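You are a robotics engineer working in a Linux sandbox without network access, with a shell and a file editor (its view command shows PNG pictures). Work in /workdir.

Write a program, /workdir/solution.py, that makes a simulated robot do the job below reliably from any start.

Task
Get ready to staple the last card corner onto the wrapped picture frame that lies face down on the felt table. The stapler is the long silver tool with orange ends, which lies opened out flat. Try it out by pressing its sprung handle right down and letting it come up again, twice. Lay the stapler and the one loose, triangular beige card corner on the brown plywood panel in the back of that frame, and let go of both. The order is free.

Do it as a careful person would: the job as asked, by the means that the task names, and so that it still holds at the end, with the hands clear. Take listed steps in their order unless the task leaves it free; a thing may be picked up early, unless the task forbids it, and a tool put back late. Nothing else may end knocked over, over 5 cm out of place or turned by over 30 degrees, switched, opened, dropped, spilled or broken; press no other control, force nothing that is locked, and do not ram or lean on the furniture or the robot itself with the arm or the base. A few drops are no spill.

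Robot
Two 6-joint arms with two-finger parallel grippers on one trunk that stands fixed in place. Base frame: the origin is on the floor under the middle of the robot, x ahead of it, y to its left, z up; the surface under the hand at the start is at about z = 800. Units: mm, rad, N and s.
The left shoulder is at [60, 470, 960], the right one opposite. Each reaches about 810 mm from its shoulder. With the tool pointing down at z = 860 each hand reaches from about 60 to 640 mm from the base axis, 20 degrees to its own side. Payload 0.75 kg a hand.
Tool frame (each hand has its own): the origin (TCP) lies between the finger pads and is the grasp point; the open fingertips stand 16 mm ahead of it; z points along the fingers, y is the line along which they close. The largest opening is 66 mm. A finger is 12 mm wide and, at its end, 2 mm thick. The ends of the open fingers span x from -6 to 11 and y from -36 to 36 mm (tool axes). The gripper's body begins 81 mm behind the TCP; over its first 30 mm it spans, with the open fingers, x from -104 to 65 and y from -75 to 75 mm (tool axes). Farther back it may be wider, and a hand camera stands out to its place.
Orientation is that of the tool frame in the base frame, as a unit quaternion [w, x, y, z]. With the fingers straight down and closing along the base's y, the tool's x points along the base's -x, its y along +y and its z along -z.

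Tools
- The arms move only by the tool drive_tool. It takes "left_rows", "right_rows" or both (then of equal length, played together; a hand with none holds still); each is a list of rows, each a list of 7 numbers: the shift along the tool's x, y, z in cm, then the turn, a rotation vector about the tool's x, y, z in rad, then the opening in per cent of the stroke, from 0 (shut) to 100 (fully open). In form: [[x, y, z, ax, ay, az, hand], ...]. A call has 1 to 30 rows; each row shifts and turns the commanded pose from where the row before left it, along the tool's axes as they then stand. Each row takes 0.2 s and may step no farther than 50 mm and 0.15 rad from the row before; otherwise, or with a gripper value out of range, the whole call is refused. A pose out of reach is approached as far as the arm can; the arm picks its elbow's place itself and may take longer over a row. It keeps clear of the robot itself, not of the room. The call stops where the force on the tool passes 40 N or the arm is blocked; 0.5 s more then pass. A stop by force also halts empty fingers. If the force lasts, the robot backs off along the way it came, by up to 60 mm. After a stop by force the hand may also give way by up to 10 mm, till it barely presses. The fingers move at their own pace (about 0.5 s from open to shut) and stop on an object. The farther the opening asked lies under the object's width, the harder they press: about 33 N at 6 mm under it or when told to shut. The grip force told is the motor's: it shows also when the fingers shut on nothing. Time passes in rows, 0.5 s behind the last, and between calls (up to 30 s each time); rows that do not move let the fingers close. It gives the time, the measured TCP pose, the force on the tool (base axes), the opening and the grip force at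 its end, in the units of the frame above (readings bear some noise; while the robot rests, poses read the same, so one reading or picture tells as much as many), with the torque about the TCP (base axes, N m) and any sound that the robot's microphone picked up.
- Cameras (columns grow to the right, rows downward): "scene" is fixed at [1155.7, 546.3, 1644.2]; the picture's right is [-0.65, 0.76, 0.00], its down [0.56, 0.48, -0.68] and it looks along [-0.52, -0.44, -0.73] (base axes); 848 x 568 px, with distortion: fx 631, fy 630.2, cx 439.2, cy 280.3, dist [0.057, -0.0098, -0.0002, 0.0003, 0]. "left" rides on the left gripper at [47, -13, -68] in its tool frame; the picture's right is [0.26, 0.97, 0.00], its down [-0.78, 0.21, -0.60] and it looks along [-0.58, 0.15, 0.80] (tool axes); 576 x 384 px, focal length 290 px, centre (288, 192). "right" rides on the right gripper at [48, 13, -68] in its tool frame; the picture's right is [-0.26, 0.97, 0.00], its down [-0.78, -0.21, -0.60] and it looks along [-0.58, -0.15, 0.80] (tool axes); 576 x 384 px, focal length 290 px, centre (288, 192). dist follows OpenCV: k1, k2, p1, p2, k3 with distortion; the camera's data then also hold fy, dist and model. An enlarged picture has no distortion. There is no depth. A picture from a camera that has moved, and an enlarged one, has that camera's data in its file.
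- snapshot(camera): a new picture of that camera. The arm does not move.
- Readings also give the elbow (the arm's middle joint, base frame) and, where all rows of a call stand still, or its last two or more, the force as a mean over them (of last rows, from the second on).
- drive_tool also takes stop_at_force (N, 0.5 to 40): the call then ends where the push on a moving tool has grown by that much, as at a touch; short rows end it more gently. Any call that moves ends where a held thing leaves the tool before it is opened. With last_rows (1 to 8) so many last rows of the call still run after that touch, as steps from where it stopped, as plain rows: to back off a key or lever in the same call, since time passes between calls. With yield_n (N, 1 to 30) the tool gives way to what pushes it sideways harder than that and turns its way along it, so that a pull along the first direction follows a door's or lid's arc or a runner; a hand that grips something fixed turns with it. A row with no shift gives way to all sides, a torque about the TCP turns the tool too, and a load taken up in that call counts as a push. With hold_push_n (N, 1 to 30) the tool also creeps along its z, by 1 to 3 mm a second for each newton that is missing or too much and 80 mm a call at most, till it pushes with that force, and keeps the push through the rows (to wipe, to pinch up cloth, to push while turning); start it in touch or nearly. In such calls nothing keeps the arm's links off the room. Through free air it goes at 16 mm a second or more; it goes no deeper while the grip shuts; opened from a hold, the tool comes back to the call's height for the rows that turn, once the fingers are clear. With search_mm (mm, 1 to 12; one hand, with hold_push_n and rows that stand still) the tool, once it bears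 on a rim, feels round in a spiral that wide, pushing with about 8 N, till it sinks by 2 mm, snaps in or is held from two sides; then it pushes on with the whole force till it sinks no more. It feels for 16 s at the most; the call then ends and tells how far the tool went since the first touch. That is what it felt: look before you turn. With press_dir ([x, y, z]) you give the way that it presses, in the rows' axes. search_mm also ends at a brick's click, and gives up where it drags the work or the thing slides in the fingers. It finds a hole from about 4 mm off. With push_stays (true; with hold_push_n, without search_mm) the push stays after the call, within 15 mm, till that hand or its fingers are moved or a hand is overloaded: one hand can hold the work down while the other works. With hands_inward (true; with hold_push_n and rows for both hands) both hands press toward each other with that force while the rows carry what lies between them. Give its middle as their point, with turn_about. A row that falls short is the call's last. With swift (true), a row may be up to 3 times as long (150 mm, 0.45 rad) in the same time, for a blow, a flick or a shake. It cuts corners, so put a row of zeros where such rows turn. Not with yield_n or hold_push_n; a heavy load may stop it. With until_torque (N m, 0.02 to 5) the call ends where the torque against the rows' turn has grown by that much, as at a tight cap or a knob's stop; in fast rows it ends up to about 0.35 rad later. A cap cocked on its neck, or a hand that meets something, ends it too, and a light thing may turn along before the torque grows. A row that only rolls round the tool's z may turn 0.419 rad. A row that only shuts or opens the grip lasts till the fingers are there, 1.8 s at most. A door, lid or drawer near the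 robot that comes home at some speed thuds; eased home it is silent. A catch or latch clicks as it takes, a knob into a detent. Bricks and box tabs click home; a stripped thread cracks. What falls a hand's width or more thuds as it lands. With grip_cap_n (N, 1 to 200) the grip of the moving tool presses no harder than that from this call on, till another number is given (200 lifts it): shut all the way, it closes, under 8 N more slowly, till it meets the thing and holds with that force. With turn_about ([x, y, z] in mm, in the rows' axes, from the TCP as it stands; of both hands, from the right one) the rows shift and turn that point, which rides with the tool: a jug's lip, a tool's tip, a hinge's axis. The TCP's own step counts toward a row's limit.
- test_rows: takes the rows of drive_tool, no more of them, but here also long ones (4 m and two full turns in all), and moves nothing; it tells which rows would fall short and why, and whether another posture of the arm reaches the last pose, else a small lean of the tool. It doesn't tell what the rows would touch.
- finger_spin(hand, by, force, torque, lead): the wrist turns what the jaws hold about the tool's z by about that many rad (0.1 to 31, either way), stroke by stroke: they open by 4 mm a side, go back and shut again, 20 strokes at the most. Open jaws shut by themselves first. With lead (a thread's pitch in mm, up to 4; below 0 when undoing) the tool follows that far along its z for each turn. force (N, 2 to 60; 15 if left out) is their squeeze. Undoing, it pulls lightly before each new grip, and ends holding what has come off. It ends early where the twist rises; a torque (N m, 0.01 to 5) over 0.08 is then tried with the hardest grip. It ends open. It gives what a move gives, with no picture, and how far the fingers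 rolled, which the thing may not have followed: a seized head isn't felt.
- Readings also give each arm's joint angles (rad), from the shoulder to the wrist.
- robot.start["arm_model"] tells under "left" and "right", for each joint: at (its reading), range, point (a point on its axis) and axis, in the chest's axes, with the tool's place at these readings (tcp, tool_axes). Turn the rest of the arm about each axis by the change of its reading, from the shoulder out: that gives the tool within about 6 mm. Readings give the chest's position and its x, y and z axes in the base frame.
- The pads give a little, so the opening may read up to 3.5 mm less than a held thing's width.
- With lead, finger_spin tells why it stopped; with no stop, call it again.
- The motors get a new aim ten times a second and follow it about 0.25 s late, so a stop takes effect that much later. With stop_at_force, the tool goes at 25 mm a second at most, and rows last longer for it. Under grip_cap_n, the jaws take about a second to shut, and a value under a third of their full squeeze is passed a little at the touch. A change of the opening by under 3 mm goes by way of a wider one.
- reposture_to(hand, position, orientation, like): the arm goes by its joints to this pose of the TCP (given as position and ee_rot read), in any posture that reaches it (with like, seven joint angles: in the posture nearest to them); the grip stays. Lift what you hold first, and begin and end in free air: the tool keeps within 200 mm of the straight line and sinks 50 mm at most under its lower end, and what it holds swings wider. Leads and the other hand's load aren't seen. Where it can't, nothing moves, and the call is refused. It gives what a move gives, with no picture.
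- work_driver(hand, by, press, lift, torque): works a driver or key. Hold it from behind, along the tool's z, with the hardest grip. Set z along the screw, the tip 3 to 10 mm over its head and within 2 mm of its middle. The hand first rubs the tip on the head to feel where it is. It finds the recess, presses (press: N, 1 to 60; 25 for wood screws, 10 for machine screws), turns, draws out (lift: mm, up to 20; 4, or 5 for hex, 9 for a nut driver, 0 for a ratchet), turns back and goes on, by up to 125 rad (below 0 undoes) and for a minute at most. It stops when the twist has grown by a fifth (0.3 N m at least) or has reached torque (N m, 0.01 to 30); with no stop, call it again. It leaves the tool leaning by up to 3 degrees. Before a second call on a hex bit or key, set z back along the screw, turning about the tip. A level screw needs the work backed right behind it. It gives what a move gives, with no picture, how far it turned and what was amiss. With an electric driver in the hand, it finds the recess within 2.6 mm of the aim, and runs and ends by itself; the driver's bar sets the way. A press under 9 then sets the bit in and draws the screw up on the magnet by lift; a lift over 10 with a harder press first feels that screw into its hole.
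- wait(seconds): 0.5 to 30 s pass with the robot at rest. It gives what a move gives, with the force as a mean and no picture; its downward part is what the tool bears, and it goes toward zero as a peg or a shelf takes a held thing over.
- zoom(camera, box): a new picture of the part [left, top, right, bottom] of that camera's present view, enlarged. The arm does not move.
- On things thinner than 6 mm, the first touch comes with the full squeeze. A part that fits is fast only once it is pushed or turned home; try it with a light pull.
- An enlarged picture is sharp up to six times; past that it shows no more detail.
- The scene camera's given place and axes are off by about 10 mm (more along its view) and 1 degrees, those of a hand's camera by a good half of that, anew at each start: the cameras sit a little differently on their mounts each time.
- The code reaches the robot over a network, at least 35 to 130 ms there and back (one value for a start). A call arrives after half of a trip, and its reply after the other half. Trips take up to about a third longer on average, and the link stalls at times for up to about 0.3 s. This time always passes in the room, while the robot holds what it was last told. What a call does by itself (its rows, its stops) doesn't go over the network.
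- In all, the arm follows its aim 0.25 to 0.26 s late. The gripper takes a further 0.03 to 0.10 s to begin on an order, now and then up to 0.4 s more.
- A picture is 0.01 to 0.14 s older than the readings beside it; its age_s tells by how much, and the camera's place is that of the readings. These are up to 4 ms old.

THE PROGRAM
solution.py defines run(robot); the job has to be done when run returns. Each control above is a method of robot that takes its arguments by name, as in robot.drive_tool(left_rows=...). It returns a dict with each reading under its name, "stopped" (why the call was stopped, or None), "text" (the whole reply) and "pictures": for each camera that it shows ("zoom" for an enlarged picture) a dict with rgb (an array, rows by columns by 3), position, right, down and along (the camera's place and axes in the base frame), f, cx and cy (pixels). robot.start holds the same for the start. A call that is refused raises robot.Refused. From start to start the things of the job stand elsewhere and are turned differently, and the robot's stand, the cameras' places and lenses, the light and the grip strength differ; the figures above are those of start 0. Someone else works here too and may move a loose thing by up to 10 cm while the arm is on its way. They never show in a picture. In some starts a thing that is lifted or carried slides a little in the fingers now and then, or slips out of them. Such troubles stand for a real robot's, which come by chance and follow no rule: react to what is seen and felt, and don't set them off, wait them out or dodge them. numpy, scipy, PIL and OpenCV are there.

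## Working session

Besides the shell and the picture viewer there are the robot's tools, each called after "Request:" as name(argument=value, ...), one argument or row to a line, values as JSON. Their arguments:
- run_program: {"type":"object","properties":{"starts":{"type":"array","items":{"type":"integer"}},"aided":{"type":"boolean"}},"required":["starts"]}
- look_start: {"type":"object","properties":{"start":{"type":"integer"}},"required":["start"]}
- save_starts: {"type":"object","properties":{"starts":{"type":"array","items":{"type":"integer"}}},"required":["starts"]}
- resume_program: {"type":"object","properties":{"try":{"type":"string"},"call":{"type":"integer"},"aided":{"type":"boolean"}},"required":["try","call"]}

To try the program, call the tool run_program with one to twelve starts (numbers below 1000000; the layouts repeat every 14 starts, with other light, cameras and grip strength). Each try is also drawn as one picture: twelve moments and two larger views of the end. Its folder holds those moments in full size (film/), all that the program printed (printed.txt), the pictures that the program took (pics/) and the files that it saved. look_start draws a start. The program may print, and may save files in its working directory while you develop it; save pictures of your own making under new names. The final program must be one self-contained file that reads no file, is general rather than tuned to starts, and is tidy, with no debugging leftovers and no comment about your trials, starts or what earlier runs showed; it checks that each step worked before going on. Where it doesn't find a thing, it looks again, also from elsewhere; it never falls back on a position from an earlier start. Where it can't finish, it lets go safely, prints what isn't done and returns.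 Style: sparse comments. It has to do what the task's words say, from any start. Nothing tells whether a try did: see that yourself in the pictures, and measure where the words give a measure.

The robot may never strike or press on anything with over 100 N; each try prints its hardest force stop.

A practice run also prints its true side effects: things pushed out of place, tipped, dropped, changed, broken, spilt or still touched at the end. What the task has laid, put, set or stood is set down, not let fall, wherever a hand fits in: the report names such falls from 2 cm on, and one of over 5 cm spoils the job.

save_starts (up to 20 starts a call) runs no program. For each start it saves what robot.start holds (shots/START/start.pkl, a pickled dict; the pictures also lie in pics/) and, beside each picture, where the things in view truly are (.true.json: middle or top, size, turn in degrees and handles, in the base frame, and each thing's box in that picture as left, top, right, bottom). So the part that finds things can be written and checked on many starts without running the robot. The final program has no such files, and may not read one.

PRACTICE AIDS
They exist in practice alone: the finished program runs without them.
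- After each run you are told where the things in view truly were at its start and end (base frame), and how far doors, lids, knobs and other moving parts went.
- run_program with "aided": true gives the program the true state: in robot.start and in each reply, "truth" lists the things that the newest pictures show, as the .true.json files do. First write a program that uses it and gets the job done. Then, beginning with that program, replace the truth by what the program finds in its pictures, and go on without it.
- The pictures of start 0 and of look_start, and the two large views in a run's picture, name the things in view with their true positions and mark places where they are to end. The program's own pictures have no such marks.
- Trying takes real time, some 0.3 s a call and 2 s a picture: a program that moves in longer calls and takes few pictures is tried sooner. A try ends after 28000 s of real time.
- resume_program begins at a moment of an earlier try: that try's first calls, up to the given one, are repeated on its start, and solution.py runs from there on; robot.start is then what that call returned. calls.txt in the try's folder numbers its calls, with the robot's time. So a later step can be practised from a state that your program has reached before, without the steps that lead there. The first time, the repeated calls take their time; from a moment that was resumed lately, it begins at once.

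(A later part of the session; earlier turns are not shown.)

View /workdir/tmp/a.png

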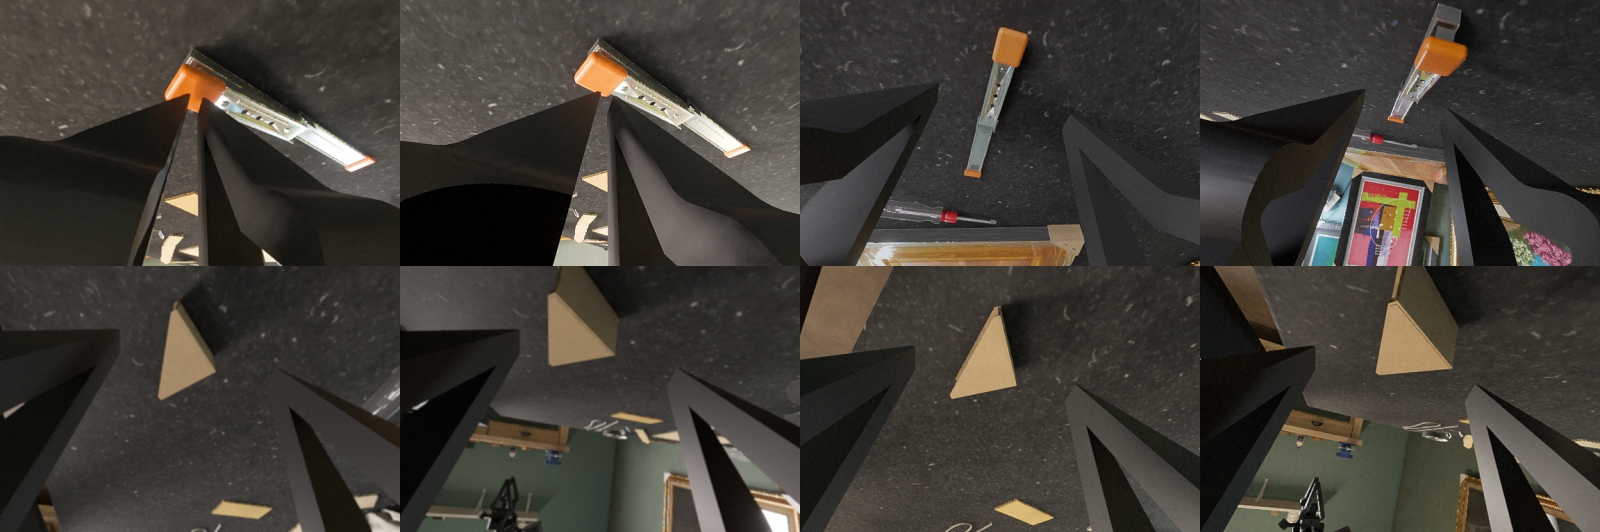

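```bash
cd /workdir && wc -l dev/*.py && cat dev/p0_head.py dev/p1_shapes.py dev/p2_vision.py
```

```text
   23 dev/devtools.py
    6 dev/ed.py
   23 dev/exp.py
   69 dev/exp_old1.py
   64 dev/fitdims.py
   45 dev/fitfinger.py
   37 dev/kin.py
   26 dev/lib.py
    8 dev/mont.py
  126 dev/p0_head.py
   76 dev/p1_shapes.py
  148 dev/p2_vision.py
   65 dev/p3_find.py
  246 dev/p4_arm.py
  111 dev/p5_plan.py
  318 dev/p6_job.py
   21 dev/sysid.py
    9 dev/t1.py
    4 dev/t10.py
   18 dev/t2.py
   30 dev/t3.py
   15 dev/t4.py
    8 dev/t5.py
   31 dev/t6.py
   12 dev/t7.py
    8 dev/t8.py
   24 dev/t9.py
 1571 total
"""Try the stapler twice, then lay it and the loose card corner on the frame's plywood panel."""
import itertools

import cv2
import numpy as np
from scipy.ndimage import map_coordinates
from scipy.spatial.transform import Rotation

TABLE_Z = 800.0
UP = np.array([0.0, 0.0, 1.0])
DEG = np.pi / 180


class Trouble(Exception):
    """A step did not work out; the job is taken up again from a fresh look."""


# ---------------------------------------------------------------- geometry

def turn(vector):
    return Rotation.from_rotvec(vector).as_matrix()


def turn_vector(matrix):
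    return Rotation.from_matrix(matrix).as_rotvec()


def rot_y(angle):
    c, s = np.cos(angle), np.sin(angle)
    return np.array([[c, 0, s], [0, 1, 0], [-s, 0, c]])


def rot_z(angle):
    c, s = np.cos(angle), np.sin(angle)
    return np.array([[c, -s, 0], [s, c, 0], [0, 0, 1]])


def wrap(angle):
    return (angle + np.pi) % (2 * np.pi) - np.pi


def bearing(vector):
    return np.arctan2(vector[1], vector[0])


def ahead(heading):
    return np.array([np.cos(heading), np.sin(heading), 0.0])


def tool_axes(heading, lean):
    """Fingers down, their tips swung toward the heading by lean; they close across it."""
    return rot_z(heading) @ rot_y(np.pi - lean)


def heading_of(axes):
    return wrap(bearing(axes[:, 1]) - np.pi / 2)


class Pose:
    def __init__(self, origin, axes):
        self.origin, self.axes = np.array(origin, float), np.array(axes, float)

    def __matmul__(self, other):
        return Pose(self.apply(other.origin), self.axes @ other.axes)

    def apply(self, points):
        return np.asarray(points, float) @ self.axes.T + self.origin

    def local(self, points):
        return (np.asarray(points, float) - self.origin) @ self.axes

    def inverse(self):
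        return Pose(-self.origin @ self.axes, self.axes.T)

    def shifted(self, shift):
        return Pose(self.origin + shift, self.axes)

    def turned(self, matrix, about):
        return Pose(about + matrix @ (self.origin - about), matrix @ self.axes)

    def at_height(self, z):
        return Pose([*self.origin[:2], z], self.axes)

    @property
    def yaw(self):
        return bearing(self.axes[:, 0])


class View:
    """A picture with its camera."""

    def __init__(self, picture):
        self.rgb = np.asarray(picture["rgb"], np.float32)
        axes = np.column_stack([picture["right"], picture["down"], picture["along"]])
        self.pose = Pose(picture["position"], Rotation.from_matrix(axes).as_matrix())
        self.focal = np.array([picture["f"], picture.get("fy", picture["f"])], float)
        self.centre = np.array([picture["cx"], picture["cy"]], float) - 0.5
        self.k1, self.k2 = picture["dist"][:2] if picture.get("dist") is not None else (0, 0)
        self.size = np.array(self.rgb.shape[1::-1])
        self.log = np.log(cv2.GaussianBlur(self.rgb, (0, 0), 0.8) + 8)
        self.hidden = np.zeros(self.rgb.shape[:2], np.uint8)

    def project(self, points):
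        local = self.pose.local(points)
        flat = np.clip(local[..., :2] / np.maximum(local[..., 2:], 1.0), -8, 8)
        r2 = np.minimum((flat ** 2).sum(-1, keepdims=True), 1.5)
        return flat * (1 + self.k1 * r2 + self.k2 * r2 ** 2) * self.focal + self.centre

    def on_level(self, pixels, z):
        bent = flat = (np.asarray(pixels, float) - self.centre) / self.focal
        for _ in range(4):
            r2 = (flat ** 2).sum(-1, keepdims=True)
            flat = bent / (1 + self.k1 * r2 + self.k2 * r2 ** 2)
        rays = np.concatenate([flat, np.ones_like(flat[..., :1])], -1) @ self.pose.axes.T
        return self.pose.origin + rays * (z - self.pose.origin[2]) / np.minimum(rays[..., 2:], -1e-3)

    def shows(self, pixels, margin=0):
        return ((pixels >= margin) & (pixels <= self.size - 1 - margin)).all(-1)

    def scale_at(self, point):
        """Pixels to a millimetre."""
        return self.focal[0] / max(self.pose.local(point)[2], 20.0)


def sample(image, pixels):
    return map_coordinates(image, [pixels[..., 1], pixels[..., 0]], order=1, mode="nearest")


# ---------------------------------------------------------------- shapes (convex parts, mm)

def box(centre, size, radius=0.0, slope=0.0):
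    octant = np.array([v for v in itertools.product(range(4), repeat=3) if sum(v) == 3], float)
    octant = octant / np.linalg.norm(octant, axis=1, keepdims=True) if radius else np.zeros((1, 3))
    corner = np.array(size) / 2 - radius + octant * radius
    points = np.vstack([corner * signs for signs in itertools.product((-1, 1), repeat=3)])
    return points @ rot_y(-slope).T + centre


# Stapler: origin on the table under the hinge, x toward the handle's orange cap.
CAP = box([73, 0, 24.5], [24, 21.5, 7.4], 2.9, 8 * DEG)
TOE = box([-90, 0, 2.2], [9, 21.4, 4.5], 1.4)
BASE = box([-47, 0, 2.2], [95, 21, 4.5])
HANDLE = np.vstack([box([-4, 0, 7], [0, 18, 14]), box([85, 0, 14.5], [0, 21, 29])])
CAP_TOP = np.array([72.0, 0.0, 28.3])

# Card corner: origin on the table under the open side's middle, x along that side, y to the apex.
CARD = np.array([[x, y, z] for z in (0, 27.1)
                 for x, y in ((0, 41), (38, 3), (35, 0), (-35, 0), (-38, 3))], float)

# Panel, as far as the tape leaves it bare: origin in its middle, x along its long side.
PANEL_HALF = np.array([163.0, 117.0])
PANEL = box([0, 0, 0], [*(2 * PANEL_HALF), 0])
PANEL_Z = TABLE_Z + 21
FRAME = box([0, 0, -7.5], [500, 400, 27])

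FINGERTIP = np.array([3.5, 0.0, 16.0])


def finger_parts(opening, length):
    """The fingers' last stretch, in the tool frame."""
    tip = np.array([[-1.4, 0, 16], [8.4, 0, 16], [8.4, 1.9, 16]])
    slope = np.array([[-0.365, 0.1, -1], [0.203, 0.1, -1], [0.203, 0.425, -1]])
    finger = np.vstack([tip, tip + slope * length]) + [0, opening / 2, 0]
    return [finger, finger * [1, -1, 1]]


def hand_points(opening):
    """Points on the fingers, the camera and the gripper's body, in the tool frame."""
    fingers = [part for length in (12, 24, 36, 48, 60) for part in finger_parts(opening, length)]
    body = [[x, y, z] for x in (-104, 65) for y in range(-75, 76, 25) for z in (-81, -111)]
    return np.vstack([*fingers, box([47, 0, -68], [20, 46, 20]), body])


def rim(solid, count=40):
    """Points round the foot of a solid."""
    hull = cv2.convexHull(solid[:, :2].astype(np.float32))[:, 0]
    loop = np.vstack([hull, hull[:1]])
    along = np.r_[0, np.cumsum(np.linalg.norm(np.diff(loop, axis=0), axis=1))]
    places = np.r_[along, np.linspace(0, along[-1], count)]
    return np.column_stack([*(np.interp(places, along, c) for c in loop.T), np.full(len(places), solid[:, 2].min())])


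def clearance(points, solid):
    """The least room that the points leave beside or above a convex solid."""
    hull = cv2.convexHull(solid[:, :2].astype(np.float32))[:, 0]
    sides = np.roll(hull, -1, 0) - hull
    normals = sides[:, ::-1] * [1, -1] / (np.linalg.norm(sides, axis=1, keepdims=True) + 1e-9)
    beside = (points[..., :2] @ normals.T - (hull * normals).sum(1)).max(-1)
    return np.maximum(beside, points[..., 2] - solid[:, 2].max()).min(-1)


class Form:
    """One way for a thing to lie: its coloured parts, its body and its holds (x, y, heading)."""

    def __init__(self, parts, body, holds, width):
        self.parts, self.body, self.holds, self.width = parts, body, holds, width
        self.solid = np.vstack(body)
        self.middle = (self.solid.min(0) + self.solid.max(0)) / 2


STAPLER_UPRIGHT = Form([CAP, TOE], [BASE, HANDLE], [(x, 0, h) for x in (35, 20) for h in (np.pi, 0)], 15)
CARD_FLAT = Form([CARD], [CARD], [(0, 20.5, 0), (0, 20.5, np.pi)], 41)


# ---------------------------------------------------------------- colours

def ramp(value, low, high):
    return np.clip((value - low) / (high - low), 0, 1).astype(np.float32)


class Colours:
    """Maps from 0 to 1 of how much each pixel looks like a material, with the felt taken as grey."""

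    def __init__(self, view):
        tint, light = view.log[..., :2] - view.log[..., 1:], view.log.mean(-1)
        cast, level = np.zeros(2), np.log(70)
        for radius in (0.22, 0.14, 0.1):
            felt = (np.abs(tint - cast).max(-1) < radius) & (light > np.log(35)) & (light < np.log(170))
            if felt.mean() > 0.02:
                cast, level = np.median(tint[felt], 0), np.median(light[felt])
        red, yellow = np.moveaxis(tint - cast, -1, 0)
        light = light - level
        self.red, self.yellow, self.light = red, yellow, light
        self.warm = np.maximum(ramp(red + yellow, 0.14, 0.28) * ramp(light, -1.1, -0.8),
                               ramp(red + yellow, 0.06, 0.14) * ramp(light, 0.4, 0.6))
        self.orange = ramp(red, 0.15, 0.3) * ramp(yellow - 0.3 * red, -0.1, 0.05) * ramp(light, -0.7, -0.4)
        self.beige = self.warm * ramp(yellow - red, -0.06, 0.02) * ramp(red, 0.34, 0.24)
        self.tape = ramp(yellow - red, 0.12, 0.3) * ramp(yellow, 0.4, 0.55)
        self.plywood = ramp(red, 0.1, 0.2) * (1 - self.tape)
        self.untaped = ramp(yellow - red, 0.4, -0.02)
        self.dark = ramp(view.rgb[..., 0] - view.rgb[..., 2] / 2, 85, 50)


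# ---------------------------------------------------------------- matching shapes to pictures

def silhouette(corners, shape):
    mask = np.zeros(shape, np.uint8)
    for pixels in corners:
        hull = cv2.convexHull(np.round(pixels * 8).astype(np.int32))
        cv2.fillConvexPoly(mask, hull, 1, shift=3)
    return mask


def grown(mask, pixels):
    return cv2.dilate(mask, cv2.getStructuringElement(cv2.MORPH_ELLIPSE, (2 * pixels + 1,) * 2))


def match(view, inside, outside, parts, poses, radius, detail=28, ring=3):
    """Slide each pose's silhouette by up to radius pixels: (value, pose, pixel shift) of the best.

    It should cover high values of inside and be ringed by high values of outside."""
    drawn = [[view.project(pose.apply(part)) for part in parts] for pose in poses]
    spans = np.array([[np.vstack(d).min(0), np.vstack(d).max(0)] for d in drawn])
    step = max(1.0, np.median((spans[:, 1] - spans[:, 0]).max(1)) / detail)
    slack = int(np.ceil(radius / step))
    origin = spans[:, 0].min(0) - (slack + ring + 2) * step
    columns, rows = ((spans[:, 1].max(0) - origin) / step).astype(int) + slack + ring + 4
    grid = origin + step * np.stack(np.meshgrid(np.arange(columns), np.arange(rows)), -1)
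    seen = view.shows(grid) & (sample(view.hidden, grid) == 0)
    maps = [np.where(seen, sample(image, grid), 0.5).astype(np.float32) for image in (inside, outside)]
    best = (-1.0, poses[0], np.zeros(2))
    for pose, corners, span in zip(poses, drawn, spans):
        low, high = ((span - origin) / step).astype(int) + [[-ring - 1], [ring + 2]]
        body = silhouette([(c - origin) / step - low for c in corners], tuple(high - low)[::-1])
        window = np.s_[low[1] - slack:high[1] + slack, low[0] - slack:high[0] + slack]
        value = sum(cv2.matchTemplate(image[window], (mask / max(mask.sum(), 1)).astype(np.float32), cv2.TM_CCORR)
                    for image, mask in zip(maps, (body, grown(body, ring) - body))) - 1
        _, top, _, at = cv2.minMaxLoc(value)
        if top > best[0]:
            best = (top, pose, (np.array(at) - slack) * step)
    return best


def slid(view, pose, parts, shift):
    """The pose moved on its level so that its picture shifts by these pixels."""
    middle = pose.apply(np.vstack(parts).mean(0))
    return pose.shifted(view.on_level(view.project(middle) + shift, middle[2]) - middle)


def outline(view, parts, pose, count=120):
    """Model points along the silhouette, with their outward directions in the picture."""
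    points, normals = [], []
    for part in parts:
        pixels = view.project(pose.apply(part))
        hull = cv2.convexHull(pixels.astype(np.float32), returnPoints=False).ravel()
        after = np.roll(hull, -1)
        sides = pixels[after] - pixels[hull]
        lengths = np.linalg.norm(sides, axis=1) + 1e-9
        ends = np.cumsum(lengths)
        along = (np.arange(count // len(parts)) + 0.5) / (count // len(parts)) * ends[-1]
        side = np.searchsorted(ends, along)
        rest = ((ends[side] - along) / lengths[side])[:, None]
        points.append(part[hull[side]] * rest + part[after[side]] * (1 - rest))
        normals.append(sides[side, ::-1] * [1, -1] / lengths[side, None])
    return np.vstack(points), np.vstack(normals)


def edge_offsets(view, score, pixels, normals, reach):
    """How far along each normal the material ends, and how clear that edge is."""
    half = int(np.clip(reach / 2, 5, 8))
    steps = np.arange(-2 * reach - half, 2 * reach + half + 1) / 2
    line = pixels[:, None] + steps[:, None] * normals[:, None]
    sums = np.cumsum([sample(image, line) for image in (score, *np.moveaxis(view.log, -1, 0))], -1) / half
    inner, outer = sums[..., half:-half] - sums[..., :-2 * half], sums[..., 2 * half:] - sums[..., half:-half]
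    jump = ramp(np.linalg.norm(inner[1:] - outer[1:], axis=0), 0.05, 0.45)
    fall = 0.6 * (inner[0] - outer[0]) + 0.4 * inner[0] * jump
    places = steps[half:-half] + 0.25
    best = (fall * (1 - 0.3 * (places / reach) ** 2)).argmax(1)
    offsets = places[best]

    # The exact place is where the colour is half way from the inner to the outer one.
    fine = offsets[:, None] + np.linspace(-2.5, 2.5, 11)
    line = pixels[:, None] + fine[..., None] * normals[:, None]
    colour = np.stack([sample(view.rgb[..., c], line) for c in range(3)], -1)
    outer = colour[:, -2:].mean(1, keepdims=True)
    span = colour[:, :2].mean(1, keepdims=True) - outer
    contrast = (span ** 2).sum(-1)
    share = np.clip(((colour - outer) * span).sum(-1) / (contrast + 1e-6), 0, 1)
    offsets = offsets + np.where(contrast[:, 0] > 400, (share.mean(1) - 0.5) * 5.5, 0)
    return offsets, fall[np.arange(len(best)), best]


def fit(view, score, parts, pose, spread, reaches, keep=None):
    """Fit the silhouette to the edges: (pose, share of its seen outline that fits, share seen).

    spread tells how far the pose may be off: mm along, then degrees about x, y and z."""
    spread = np.array(spread, float) * [1, 1, 1, DEG, DEG, DEG]
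    middle = pose.apply(np.vstack(parts).mean(0))

    def moved(change):
        return pose.turned(turn(change[3:] * spread[3:]), middle).shifted(change[:3] * spread[:3])

    change = np.zeros(6)
    for reach in reaches:
        points, normals = outline(view, parts, moved(change))
        pixels = view.project(moved(change).apply(points))
        seen = view.shows(pixels, 3) & (sample(view.hidden, pixels) == 0)
        if keep:
            seen &= keep(points)
        offsets, fall = edge_offsets(view, score, pixels, normals, reach)
        slopes = np.column_stack([((view.project(moved(change + d).apply(points)) - pixels) * normals).sum(1)
                                  for d in np.eye(6) * 1e-3]) * 1e3
        tolerance, step = max(0.8, reach / 3), np.zeros(6)
        for widen in (3, 2, 1, 1):
            misfit = (offsets - slopes @ step) / (tolerance * widen)
            weights = seen * ramp(fall, 0.1, 0.4) / (1 + misfit ** 2) ** 2 / (1 + tolerance) ** 2
            step = np.linalg.solve(slopes.T * weights @ slopes + np.eye(6), slopes.T @ (weights * offsets) - change)
        change = change + step
    close = np.abs(offsets - slopes @ step) < max(1.5, 0.8 * view.scale_at(middle))
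    return moved(change), (seen & close & (fall > 0.18)).sum() / max(seen.sum(), 1), seen.mean()
```

```bash
cd /workdir && cat dev/p3_find.py dev/p4_arm.py
```

```text
def lying(x, y, z, yaw):
    return Pose([x, y, z], rot_z(yaw))


def within_work(points):
    """Whether places lie in front of the robot and about within its reach."""
    return (points[..., 0] > 170) & (points[..., 0] < 850) & (np.abs(points[..., 1]) < 650)


def guess_panel(view, colours):
    """The panel as a brown rectangle ringed by yellow tape: (value, pose)."""
    cell, centre = 6.0, np.array([750.0, 100.0, PANEL_Z])
    ticks = np.arange(-750, 751, cell)
    grid = np.stack(np.meshgrid(ticks, ticks, [0.0]), -1)[:, :, 0]
    body = np.pad(np.ones(np.round(2 * PANEL_HALF[::-1] / cell).astype(int), np.float32), 5)
    best = (-1.0, None)
    for yaw in np.arange(-90, 90, 3) * DEG:
        plane = Pose(centre, rot_z(yaw))
        pixels = view.project(plane.apply(grid))
        value = sum(cv2.filter2D(np.where(view.shows(pixels), sample(image, pixels), 0.4), -1, mask / mask.sum())
                    for image, mask in ((colours.plywood, body), (colours.tape, 1 - body))) - 1
        _, top, _, (column, row) = cv2.minMaxLoc(value)
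        if top > best[0]:
            best = (top, Pose(plane.apply(grid[row, column]), plane.axes))
    return best


def guess_stapler(view, colours):
    """Pairs of orange spots of the right sizes and distance, likeliest first."""
    _, _, stats, centres = cv2.connectedComponentsWithStats((colours.orange > 0.5).astype(np.uint8))
    caps = view.on_level(centres, TABLE_Z + CAP[:, 2].mean())
    toes = view.on_level(centres, TABLE_Z + TOE[:, 2].mean())
    areas = stats[:, 4] / np.array([view.scale_at(p) for p in caps]) ** 2
    spots = [i for i in range(1, len(areas)) if 60 < areas[i] < 1500 and within_work(caps[i])]
    guesses = []
    for cap, toe in itertools.permutations(spots, 2):
        line = (caps[cap] - toes[toe])[:2]
        stretch = np.linalg.norm(line) / (CAP[:, 0].mean() - TOE[:, 0].mean())
        if 0.85 < stretch < 1.15 and areas[cap] > areas[toe]:
            between = np.linspace(centres[cap], centres[toe], 30)[6:-4]
            misfit = (abs(np.log(stretch)) * 8 + abs(np.log(areas[cap] / 680)) + abs(np.log(areas[toe] / 300))
                      + 3 * sample(colours.warm, between).mean())
            hinge = (caps[cap] + toes[toe]) / 2 - ahead(bearing(line)) * (CAP[:, 0].mean() + TOE[:, 0].mean()) / 2
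            guesses.append((misfit, lying(*hinge[:2], TABLE_Z, bearing(line))))
    return [pose for misfit, pose in sorted(guesses, key=lambda g: g[0]) if misfit < 3]


def guess_card(view, colours):
    """Places where a card corner's silhouette fits a beige patch, likeliest first."""
    cell = int(np.clip((view.pose.origin[2] - TABLE_Z) / 4, 40, 100))
    rows, columns = np.nonzero((colours.beige > 0.5) & (view.hidden == 0))
    spots = view.on_level(np.column_stack([columns, rows]), TABLE_Z + 13)[:, :2]
    guesses = []
    for x, y in np.unique(np.round(spots[within_work(spots)] / cell), axis=0) * cell:
        radius = 0.75 * cell * view.scale_at([x, y, TABLE_Z])
        poses = [lying(x, y, TABLE_Z, yaw) @ lying(0, -15, 0, 0) for yaw in np.arange(0, 360, 15) * DEG]
        value, pose, shift = match(view, colours.beige, 1 - colours.warm, [CARD], poses, radius)
        guesses.append((value, slid(view, pose, [CARD], shift)))
    apart = []
    for value, pose in sorted(guesses, key=lambda g: -g[0]):
        if value > 0.45 and all(np.linalg.norm(pose.origin - other.origin) > 15 for other in apart):
            apart.append(pose)
    return apart[:6]


# ---------------------------------------------------------------- arms

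def finger_mask(view, tool, opening):
    fingers = [view.project(tool.apply(part)) for part in finger_parts(opening, 62)]
    return grown(silhouette(fingers, view.hidden.shape), 4)


class Arm:
    """One arm. Its poses are true tool poses, as far as the hand camera has told them."""

    STROKE = 66.0
    MAIN_STIFFNESS = np.array([60.0, 230.0, 200.0])   # N m / rad: pan, shoulder, elbow
    WRIST_STIFFNESS = np.array([10.4, 37.0])          # forearm roll, wrist bend
    # How far the aim has to lead each main joint when it turns back (first row) or forth.
    LEAD = np.array([[-1.5, -48.0, -9.0], [2.0, -7.0, 1.0]]) / 1000
    LEAD_SPREAD = np.array([[3.0, 30.0, 7.0], [3.0, 14.0, 7.0]]) / 1000

    def __init__(self, robot, name):
        self.robot, self.name, self.side = robot, name, 1 if name == "left" else -1
        model = robot.start["arm_model"][name]
        joints = np.array([*np.array(model["point"])[[1, 3, 5]], model["tcp"]])
        self.shoulder = joints[0] + robot.start["chest position"]
        self.upper, self.fore, self.hand = np.linalg.norm(np.diff(joints, axis=0), axis=1)
        self.reach = self.upper + self.fore - 18
        self.offsets = np.zeros(3)
        self.lead = self.LEAD.copy()
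        self.read(robot.start)
        self.aim, self.opening = self.reading, self.STROKE
        self.lens = View(robot.start["pictures"][name])
        self.mount = self.reading.inverse() @ self.lens.pose
        self.calibrated = False

    def read(self, reply):
        w, x, y, z = reply[f"{self.name}_ee_rot"]
        self.reading = Pose(reply[f"{self.name}_position"], Rotation.from_quat([x, y, z, w]).as_matrix())
        self.force = np.array(reply[f"{self.name}_ft_force"])
        self.width = reply[f"{self.name}_grip_width"]
        self.reply = reply  #DEV

    def offset_axes(self, reading):
        """The axes about which the true hand is turned against its reading: roll, bend and spin."""
        angles = self.split(reading)[0]
        forearm = self.forearm(angles).axes
        return np.column_stack([(forearm[:, 2] + ahead(angles[0])) / 2, forearm[:, 1], reading.axes[:, 2]])

    @property
    def pose(self):
        return Pose(self.reading.origin, turn(self.offset_axes(self.reading) @ self.offsets) @ self.reading.axes)

    def as_read(self, pose):
        return Pose(pose.origin, turn(-self.offset_axes(pose) @ self.offsets) @ pose.axes)

    def wrist(self, pose):
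        return pose.apply([0, 0, -self.hand]) - self.shoulder

    def forearm(self, angles):
        pan, lift, bend = angles
        axes = rot_z(pan) @ rot_y(lift + bend)
        return Pose(self.shoulder + rot_z(pan) @ rot_y(lift) @ UP * self.upper + axes @ UP * self.fore, axes)

    def split(self, pose):
        """The three main joint angles, and the tool's axes as seen from the forearm."""
        wrist = self.wrist(pose)
        bend = np.arccos(np.clip((wrist @ wrist - self.upper ** 2 - self.fore ** 2)
                                 / (2 * self.upper * self.fore), -1, 0.98))
        lift = (np.arctan2(np.hypot(*wrist[:2]), wrist[2])
                - np.arctan2(self.fore * np.sin(bend), self.upper + self.fore * np.cos(bend)))
        angles = np.array([bearing(wrist), lift, bend])
        return angles, self.forearm(angles).axes.T @ pose.axes

    def join(self, angles, hand_axes):
        return self.forearm(angles) @ Pose(hand_axes @ UP * self.hand, hand_axes)

    def wrist_angles(self, pose):
        axes = self.split(self.as_read(pose))[1]
        return np.array([bearing(axes[:, 2]), np.arccos(axes[2, 2]), np.arctan2(axes[2, 1], -axes[2, 0])])

    def jacobian(self, angles, hand_axes):
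        here = self.join(angles, hand_axes).origin
        return np.column_stack([self.join(angles + d, hand_axes).origin - here for d in np.eye(3) * 1e-4]) * 1e4

    def within_reach(self, pose):
        wrist = self.wrist(self.as_read(pose))
        excess = np.hypot(*wrist[:2]) - np.sqrt(self.reach ** 2 - min(wrist[2] ** 2, 500 ** 2))
        return pose.shifted(-max(excess, 0) * ahead(bearing(wrist)))

    def can_take(self, pose, spare=0):
        roll, bend, spin = self.wrist_angles(pose)
        return (np.linalg.norm(self.wrist(self.as_read(pose))) <= self.reach - spare + 0.1
                and abs(roll) < 2.3 and 0.1 < bend < 2.1 and abs(spin) < 2.9)

    def outward(self, point):
        return bearing(point - self.shoulder)

    def drive(self, aims, **options):
        rows, last = [], self.aim
        for aim in aims:
            shift, rotation = last.local(aim.origin), turn_vector(last.axes.T @ aim.axes)
            count = int(max(np.linalg.norm(shift) / 48, np.linalg.norm(rotation) / 0.145)) + 1
            for i in range(count):
                row = [*(turn(-rotation * i / count) @ shift / count / 10), *(rotation / count)]
                rows.append([*map(float, row), float(100 * self.opening / self.STROKE)])
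            last = aim
        self.aim = last
        for first in range(0, len(rows), 30):
            reply = self.robot.drive_tool(**{f"{self.name}_rows": rows[first:first + 30]}, **options)
            self.read(reply)
            if extra(reply): dev("text", extra(reply))  #DEV
            if reply["stopped"]:
                self.aim = self.reading
                raise Trouble(f"the {self.name} arm was stopped: {reply['stopped']}")

    def load(self, angles):
        """Friction grows with the arm's own weight on the shoulder."""
        return np.array([1.0, (np.hypot(*(self.forearm(angles).origin - self.shoulder)[:2]) + 30) / 540, 1.0])

    def follow(self, states, free=True):
        """Drive through joint states, leading each joint by its friction, and ease off at the end."""
        first = before = self.split(self.reading)[0]
        slack, friction = self.lead.mean(0), (self.lead[1] - self.lead[0]) / 2
        aims, sense = [], np.zeros(3)
        for angles, hand_axes in states:
            moving = np.abs(angles - before) > 0.0015
            sense, before = np.where(moving, np.sign(angles - before), sense), np.where(moving, angles, before)
            pushed = angles + (slack + friction * sense) * self.load(angles)
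            aims.append(self.join(pushed, hand_axes))
        self.drive(aims + aims[-1:] * 3 + [self.join(angles + slack * self.load(angles), hand_axes)])
        reached = self.split(self.reading)[0]
        for joint in np.flatnonzero(sense * free):
            stuck = abs(angles - reached)[joint] > max(0.004, abs(reached - first)[joint])
            self.lead[int(sense[joint] > 0), joint] += (1.0 if stuck else 0.4) * (angles - reached)[joint]
        self.lead = np.clip(self.lead, self.LEAD - self.LEAD_SPREAD, self.LEAD + self.LEAD_SPREAD)
        dev("follow", sense, 1000 * (angles - reached), self.reading.origin - self.join(angles, hand_axes).origin)  #DEV

    def path(self, start, goal, pace=30):
        def swing(pose):
            return self.outward(pose.origin) + wrap(heading_of(pose.axes) - self.outward(pose.origin))

        spin = swing(goal) - swing(start)
        rest = turn_vector((rot_z(spin) @ start.axes).T @ goal.axes)
        shift = goal.origin - start.origin
        count = int(max(np.linalg.norm(shift), 270 * np.hypot(spin, np.linalg.norm(rest))) / pace) + 1
        shares = [*(np.arange(0.5, count) / count), 1.0]
        return [self.within_reach(Pose(start.origin + s * shift, rot_z(s * spin) @ start.axes @ turn(s * rest)))
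                for s in shares]

    def route(self, start, goals, pace=30):
        poses = [start]
        for goal in goals:
            poses += self.path(poses[-1], goal, pace)
        return poses[1:]

    def move(self, *goals, pace=30):
        self.follow([self.split(self.as_read(pose)) for pose in self.route(self.pose, goals, pace)])

    def shift(self, offset, free=True, pace=8, like=None):
        """Move the TCP a short way with the main joints alone, so that the wrist stays put."""
        angles, hand_axes = self.split(self.reading)
        jacobian = self.jacobian(angles, hand_axes)
        step = jacobian.T @ np.linalg.solve(jacobian @ jacobian.T + 100 * np.eye(3), offset)
        count = int(np.linalg.norm(offset) / pace) + 1
        self.follow([(angles + step * (i + 1) / count, self.split(like or self.aim)[1]) for i in range(count)], free)

    def nudge(self, point, tolerance=1.5):
        for _ in range(4):
            if np.linalg.norm(point - self.reading.origin) > tolerance:
                self.shift(point - self.reading.origin)

    def go(self, goal, pace=30, tolerance=1.5):
        self.move(goal, pace=pace)
        self.nudge(self.within_reach(goal).origin, tolerance)

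    def bearing_down(self, start, aim, depth, force):
        """The aim that sinks the fingertips from a start and has them push straight down with a force."""
        angles, hand_axes = self.split(start)
        forearm, tip, push = self.forearm(angles), start.apply(FINGERTIP), -force * UP / 1000
        down = np.linalg.solve(self.jacobian(angles, hand_axes), -UP)
        lead = np.where(down > 0, self.lead[1], self.lead[0]) * self.load(angles) * [0, 1, 1]
        torques = [0.0] + [np.cross(tip - joint, push) @ forearm.axes[:, 1]
                           for joint in (self.shoulder, forearm.apply([0, 0, -self.fore]))]
        moment = forearm.axes.T @ np.cross(tip - forearm.origin, push)
        hinge = np.cross(UP, hand_axes[:, 2]) / np.linalg.norm(hand_axes[:2, 2])
        roll, bend = np.array([moment[2], moment @ hinge]) / self.WRIST_STIFFNESS
        return self.join(angles + down * depth + lead + torques / self.MAIN_STIFFNESS,
                         rot_z(roll) @ turn(hinge * bend) @ self.split(aim)[1])

    def grip(self, opening, **options):
        self.opening = opening
        self.drive([self.aim] * 2, **options)

    def reposture(self, pose):
        pose = self.as_read(pose)
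        x, y, z, w = Rotation.from_matrix(pose.axes).as_quat()
        self.read(self.robot.reposture_to(hand=self.name, position=pose.origin.tolist(),
                                          orientation=[float(v) for v in (w, x, y, z)]))
        self.aim = pose

    def view(self):
        view = View(self.robot.snapshot(camera=self.name)["pictures"][self.name])
        view.pose = self.pose @ self.mount
        if self.calibrated:
            view.hidden = finger_mask(view, self.pose, self.width)
        return view

    def vantage(self, points, heading):
        """A pose from which the open hand's camera sees these points steeply and past the fingers."""
        lens = self.lens
        lens.pose = self.mount
        free = np.pad(1 - finger_mask(lens, Pose(np.zeros(3), np.eye(3)), self.STROKE)[1:-1, 1:-1], 1)
        room = cv2.distanceTransform(free, cv2.DIST_L2, 3)
        middle, options = (points.min(0) + points.max(0)) / 2, []
        for back, side, height, lean in itertools.product(range(0, 211, 30), range(-50, 51, 25),
                                                          (90, 130, 180), (-15, 0, 15)):
            pose = Pose(middle + rot_z(heading) @ [-back, side, height], tool_axes(heading, lean * DEG))
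            if self.can_take(pose, 3):
                spare = sample(room, lens.project(pose.local(points))).min() / lens.scale_at(pose.local(middle))
                if spare > 3:
                    options.append((min(spare, 22) - (back + abs(side) + height) / 20 - abs(lean) / 4, pose))
        return max(options, key=lambda o: o[0])[1] if options else None

    def calibrate(self):
        """Find how the camera sits on the hand from the fingertips against a bright ground."""
        view = self.view()
        dark, fingers = Colours(view).dark, finger_parts(self.width, 30)
        _, _, shift = match(view, dark, 1 - dark, fingers, [self.pose], 50, detail=120, ring=4)
        tool = self.pose.shifted(view.pose.axes[:, :2] @ shift / view.scale_at(self.pose.origin))
        tool, quality, _ = fit(view, dark, fingers, tool, (6, 6, 6, 0.4, 0.4, 0.4), (30, 20, 12, 6, 3, 3),
                               keep=lambda points: points[:, 2] > -13)
        dev("calib", round(quality, 2), self.pose.local(tool.origin))  #DEV
        if quality > 0.7:
            self.mount, self.calibrated = tool.inverse() @ view.pose, True

    def levelling(self, seen, yaw=None):
        """The turn of the hand by which a thing that it saw comes to lie level, and at this yaw."""
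        correction = turn(np.cross(seen.axes[:, 2], UP))
        return correction if yaw is None else rot_z(wrap(yaw - seen.yaw)) @ correction

    def levelled(self, seen, yaw=None):
        seen = seen.turned(self.levelling(seen, yaw), self.pose.origin)
        return lying(*seen.origin, seen.yaw)

    def true_up(self, seen, yaw):
        error = turn_vector(self.levelling(seen, yaw) @ self.pose.axes @ self.reading.axes.T)
        self.offsets = np.linalg.solve(self.offset_axes(self.reading), error)
```

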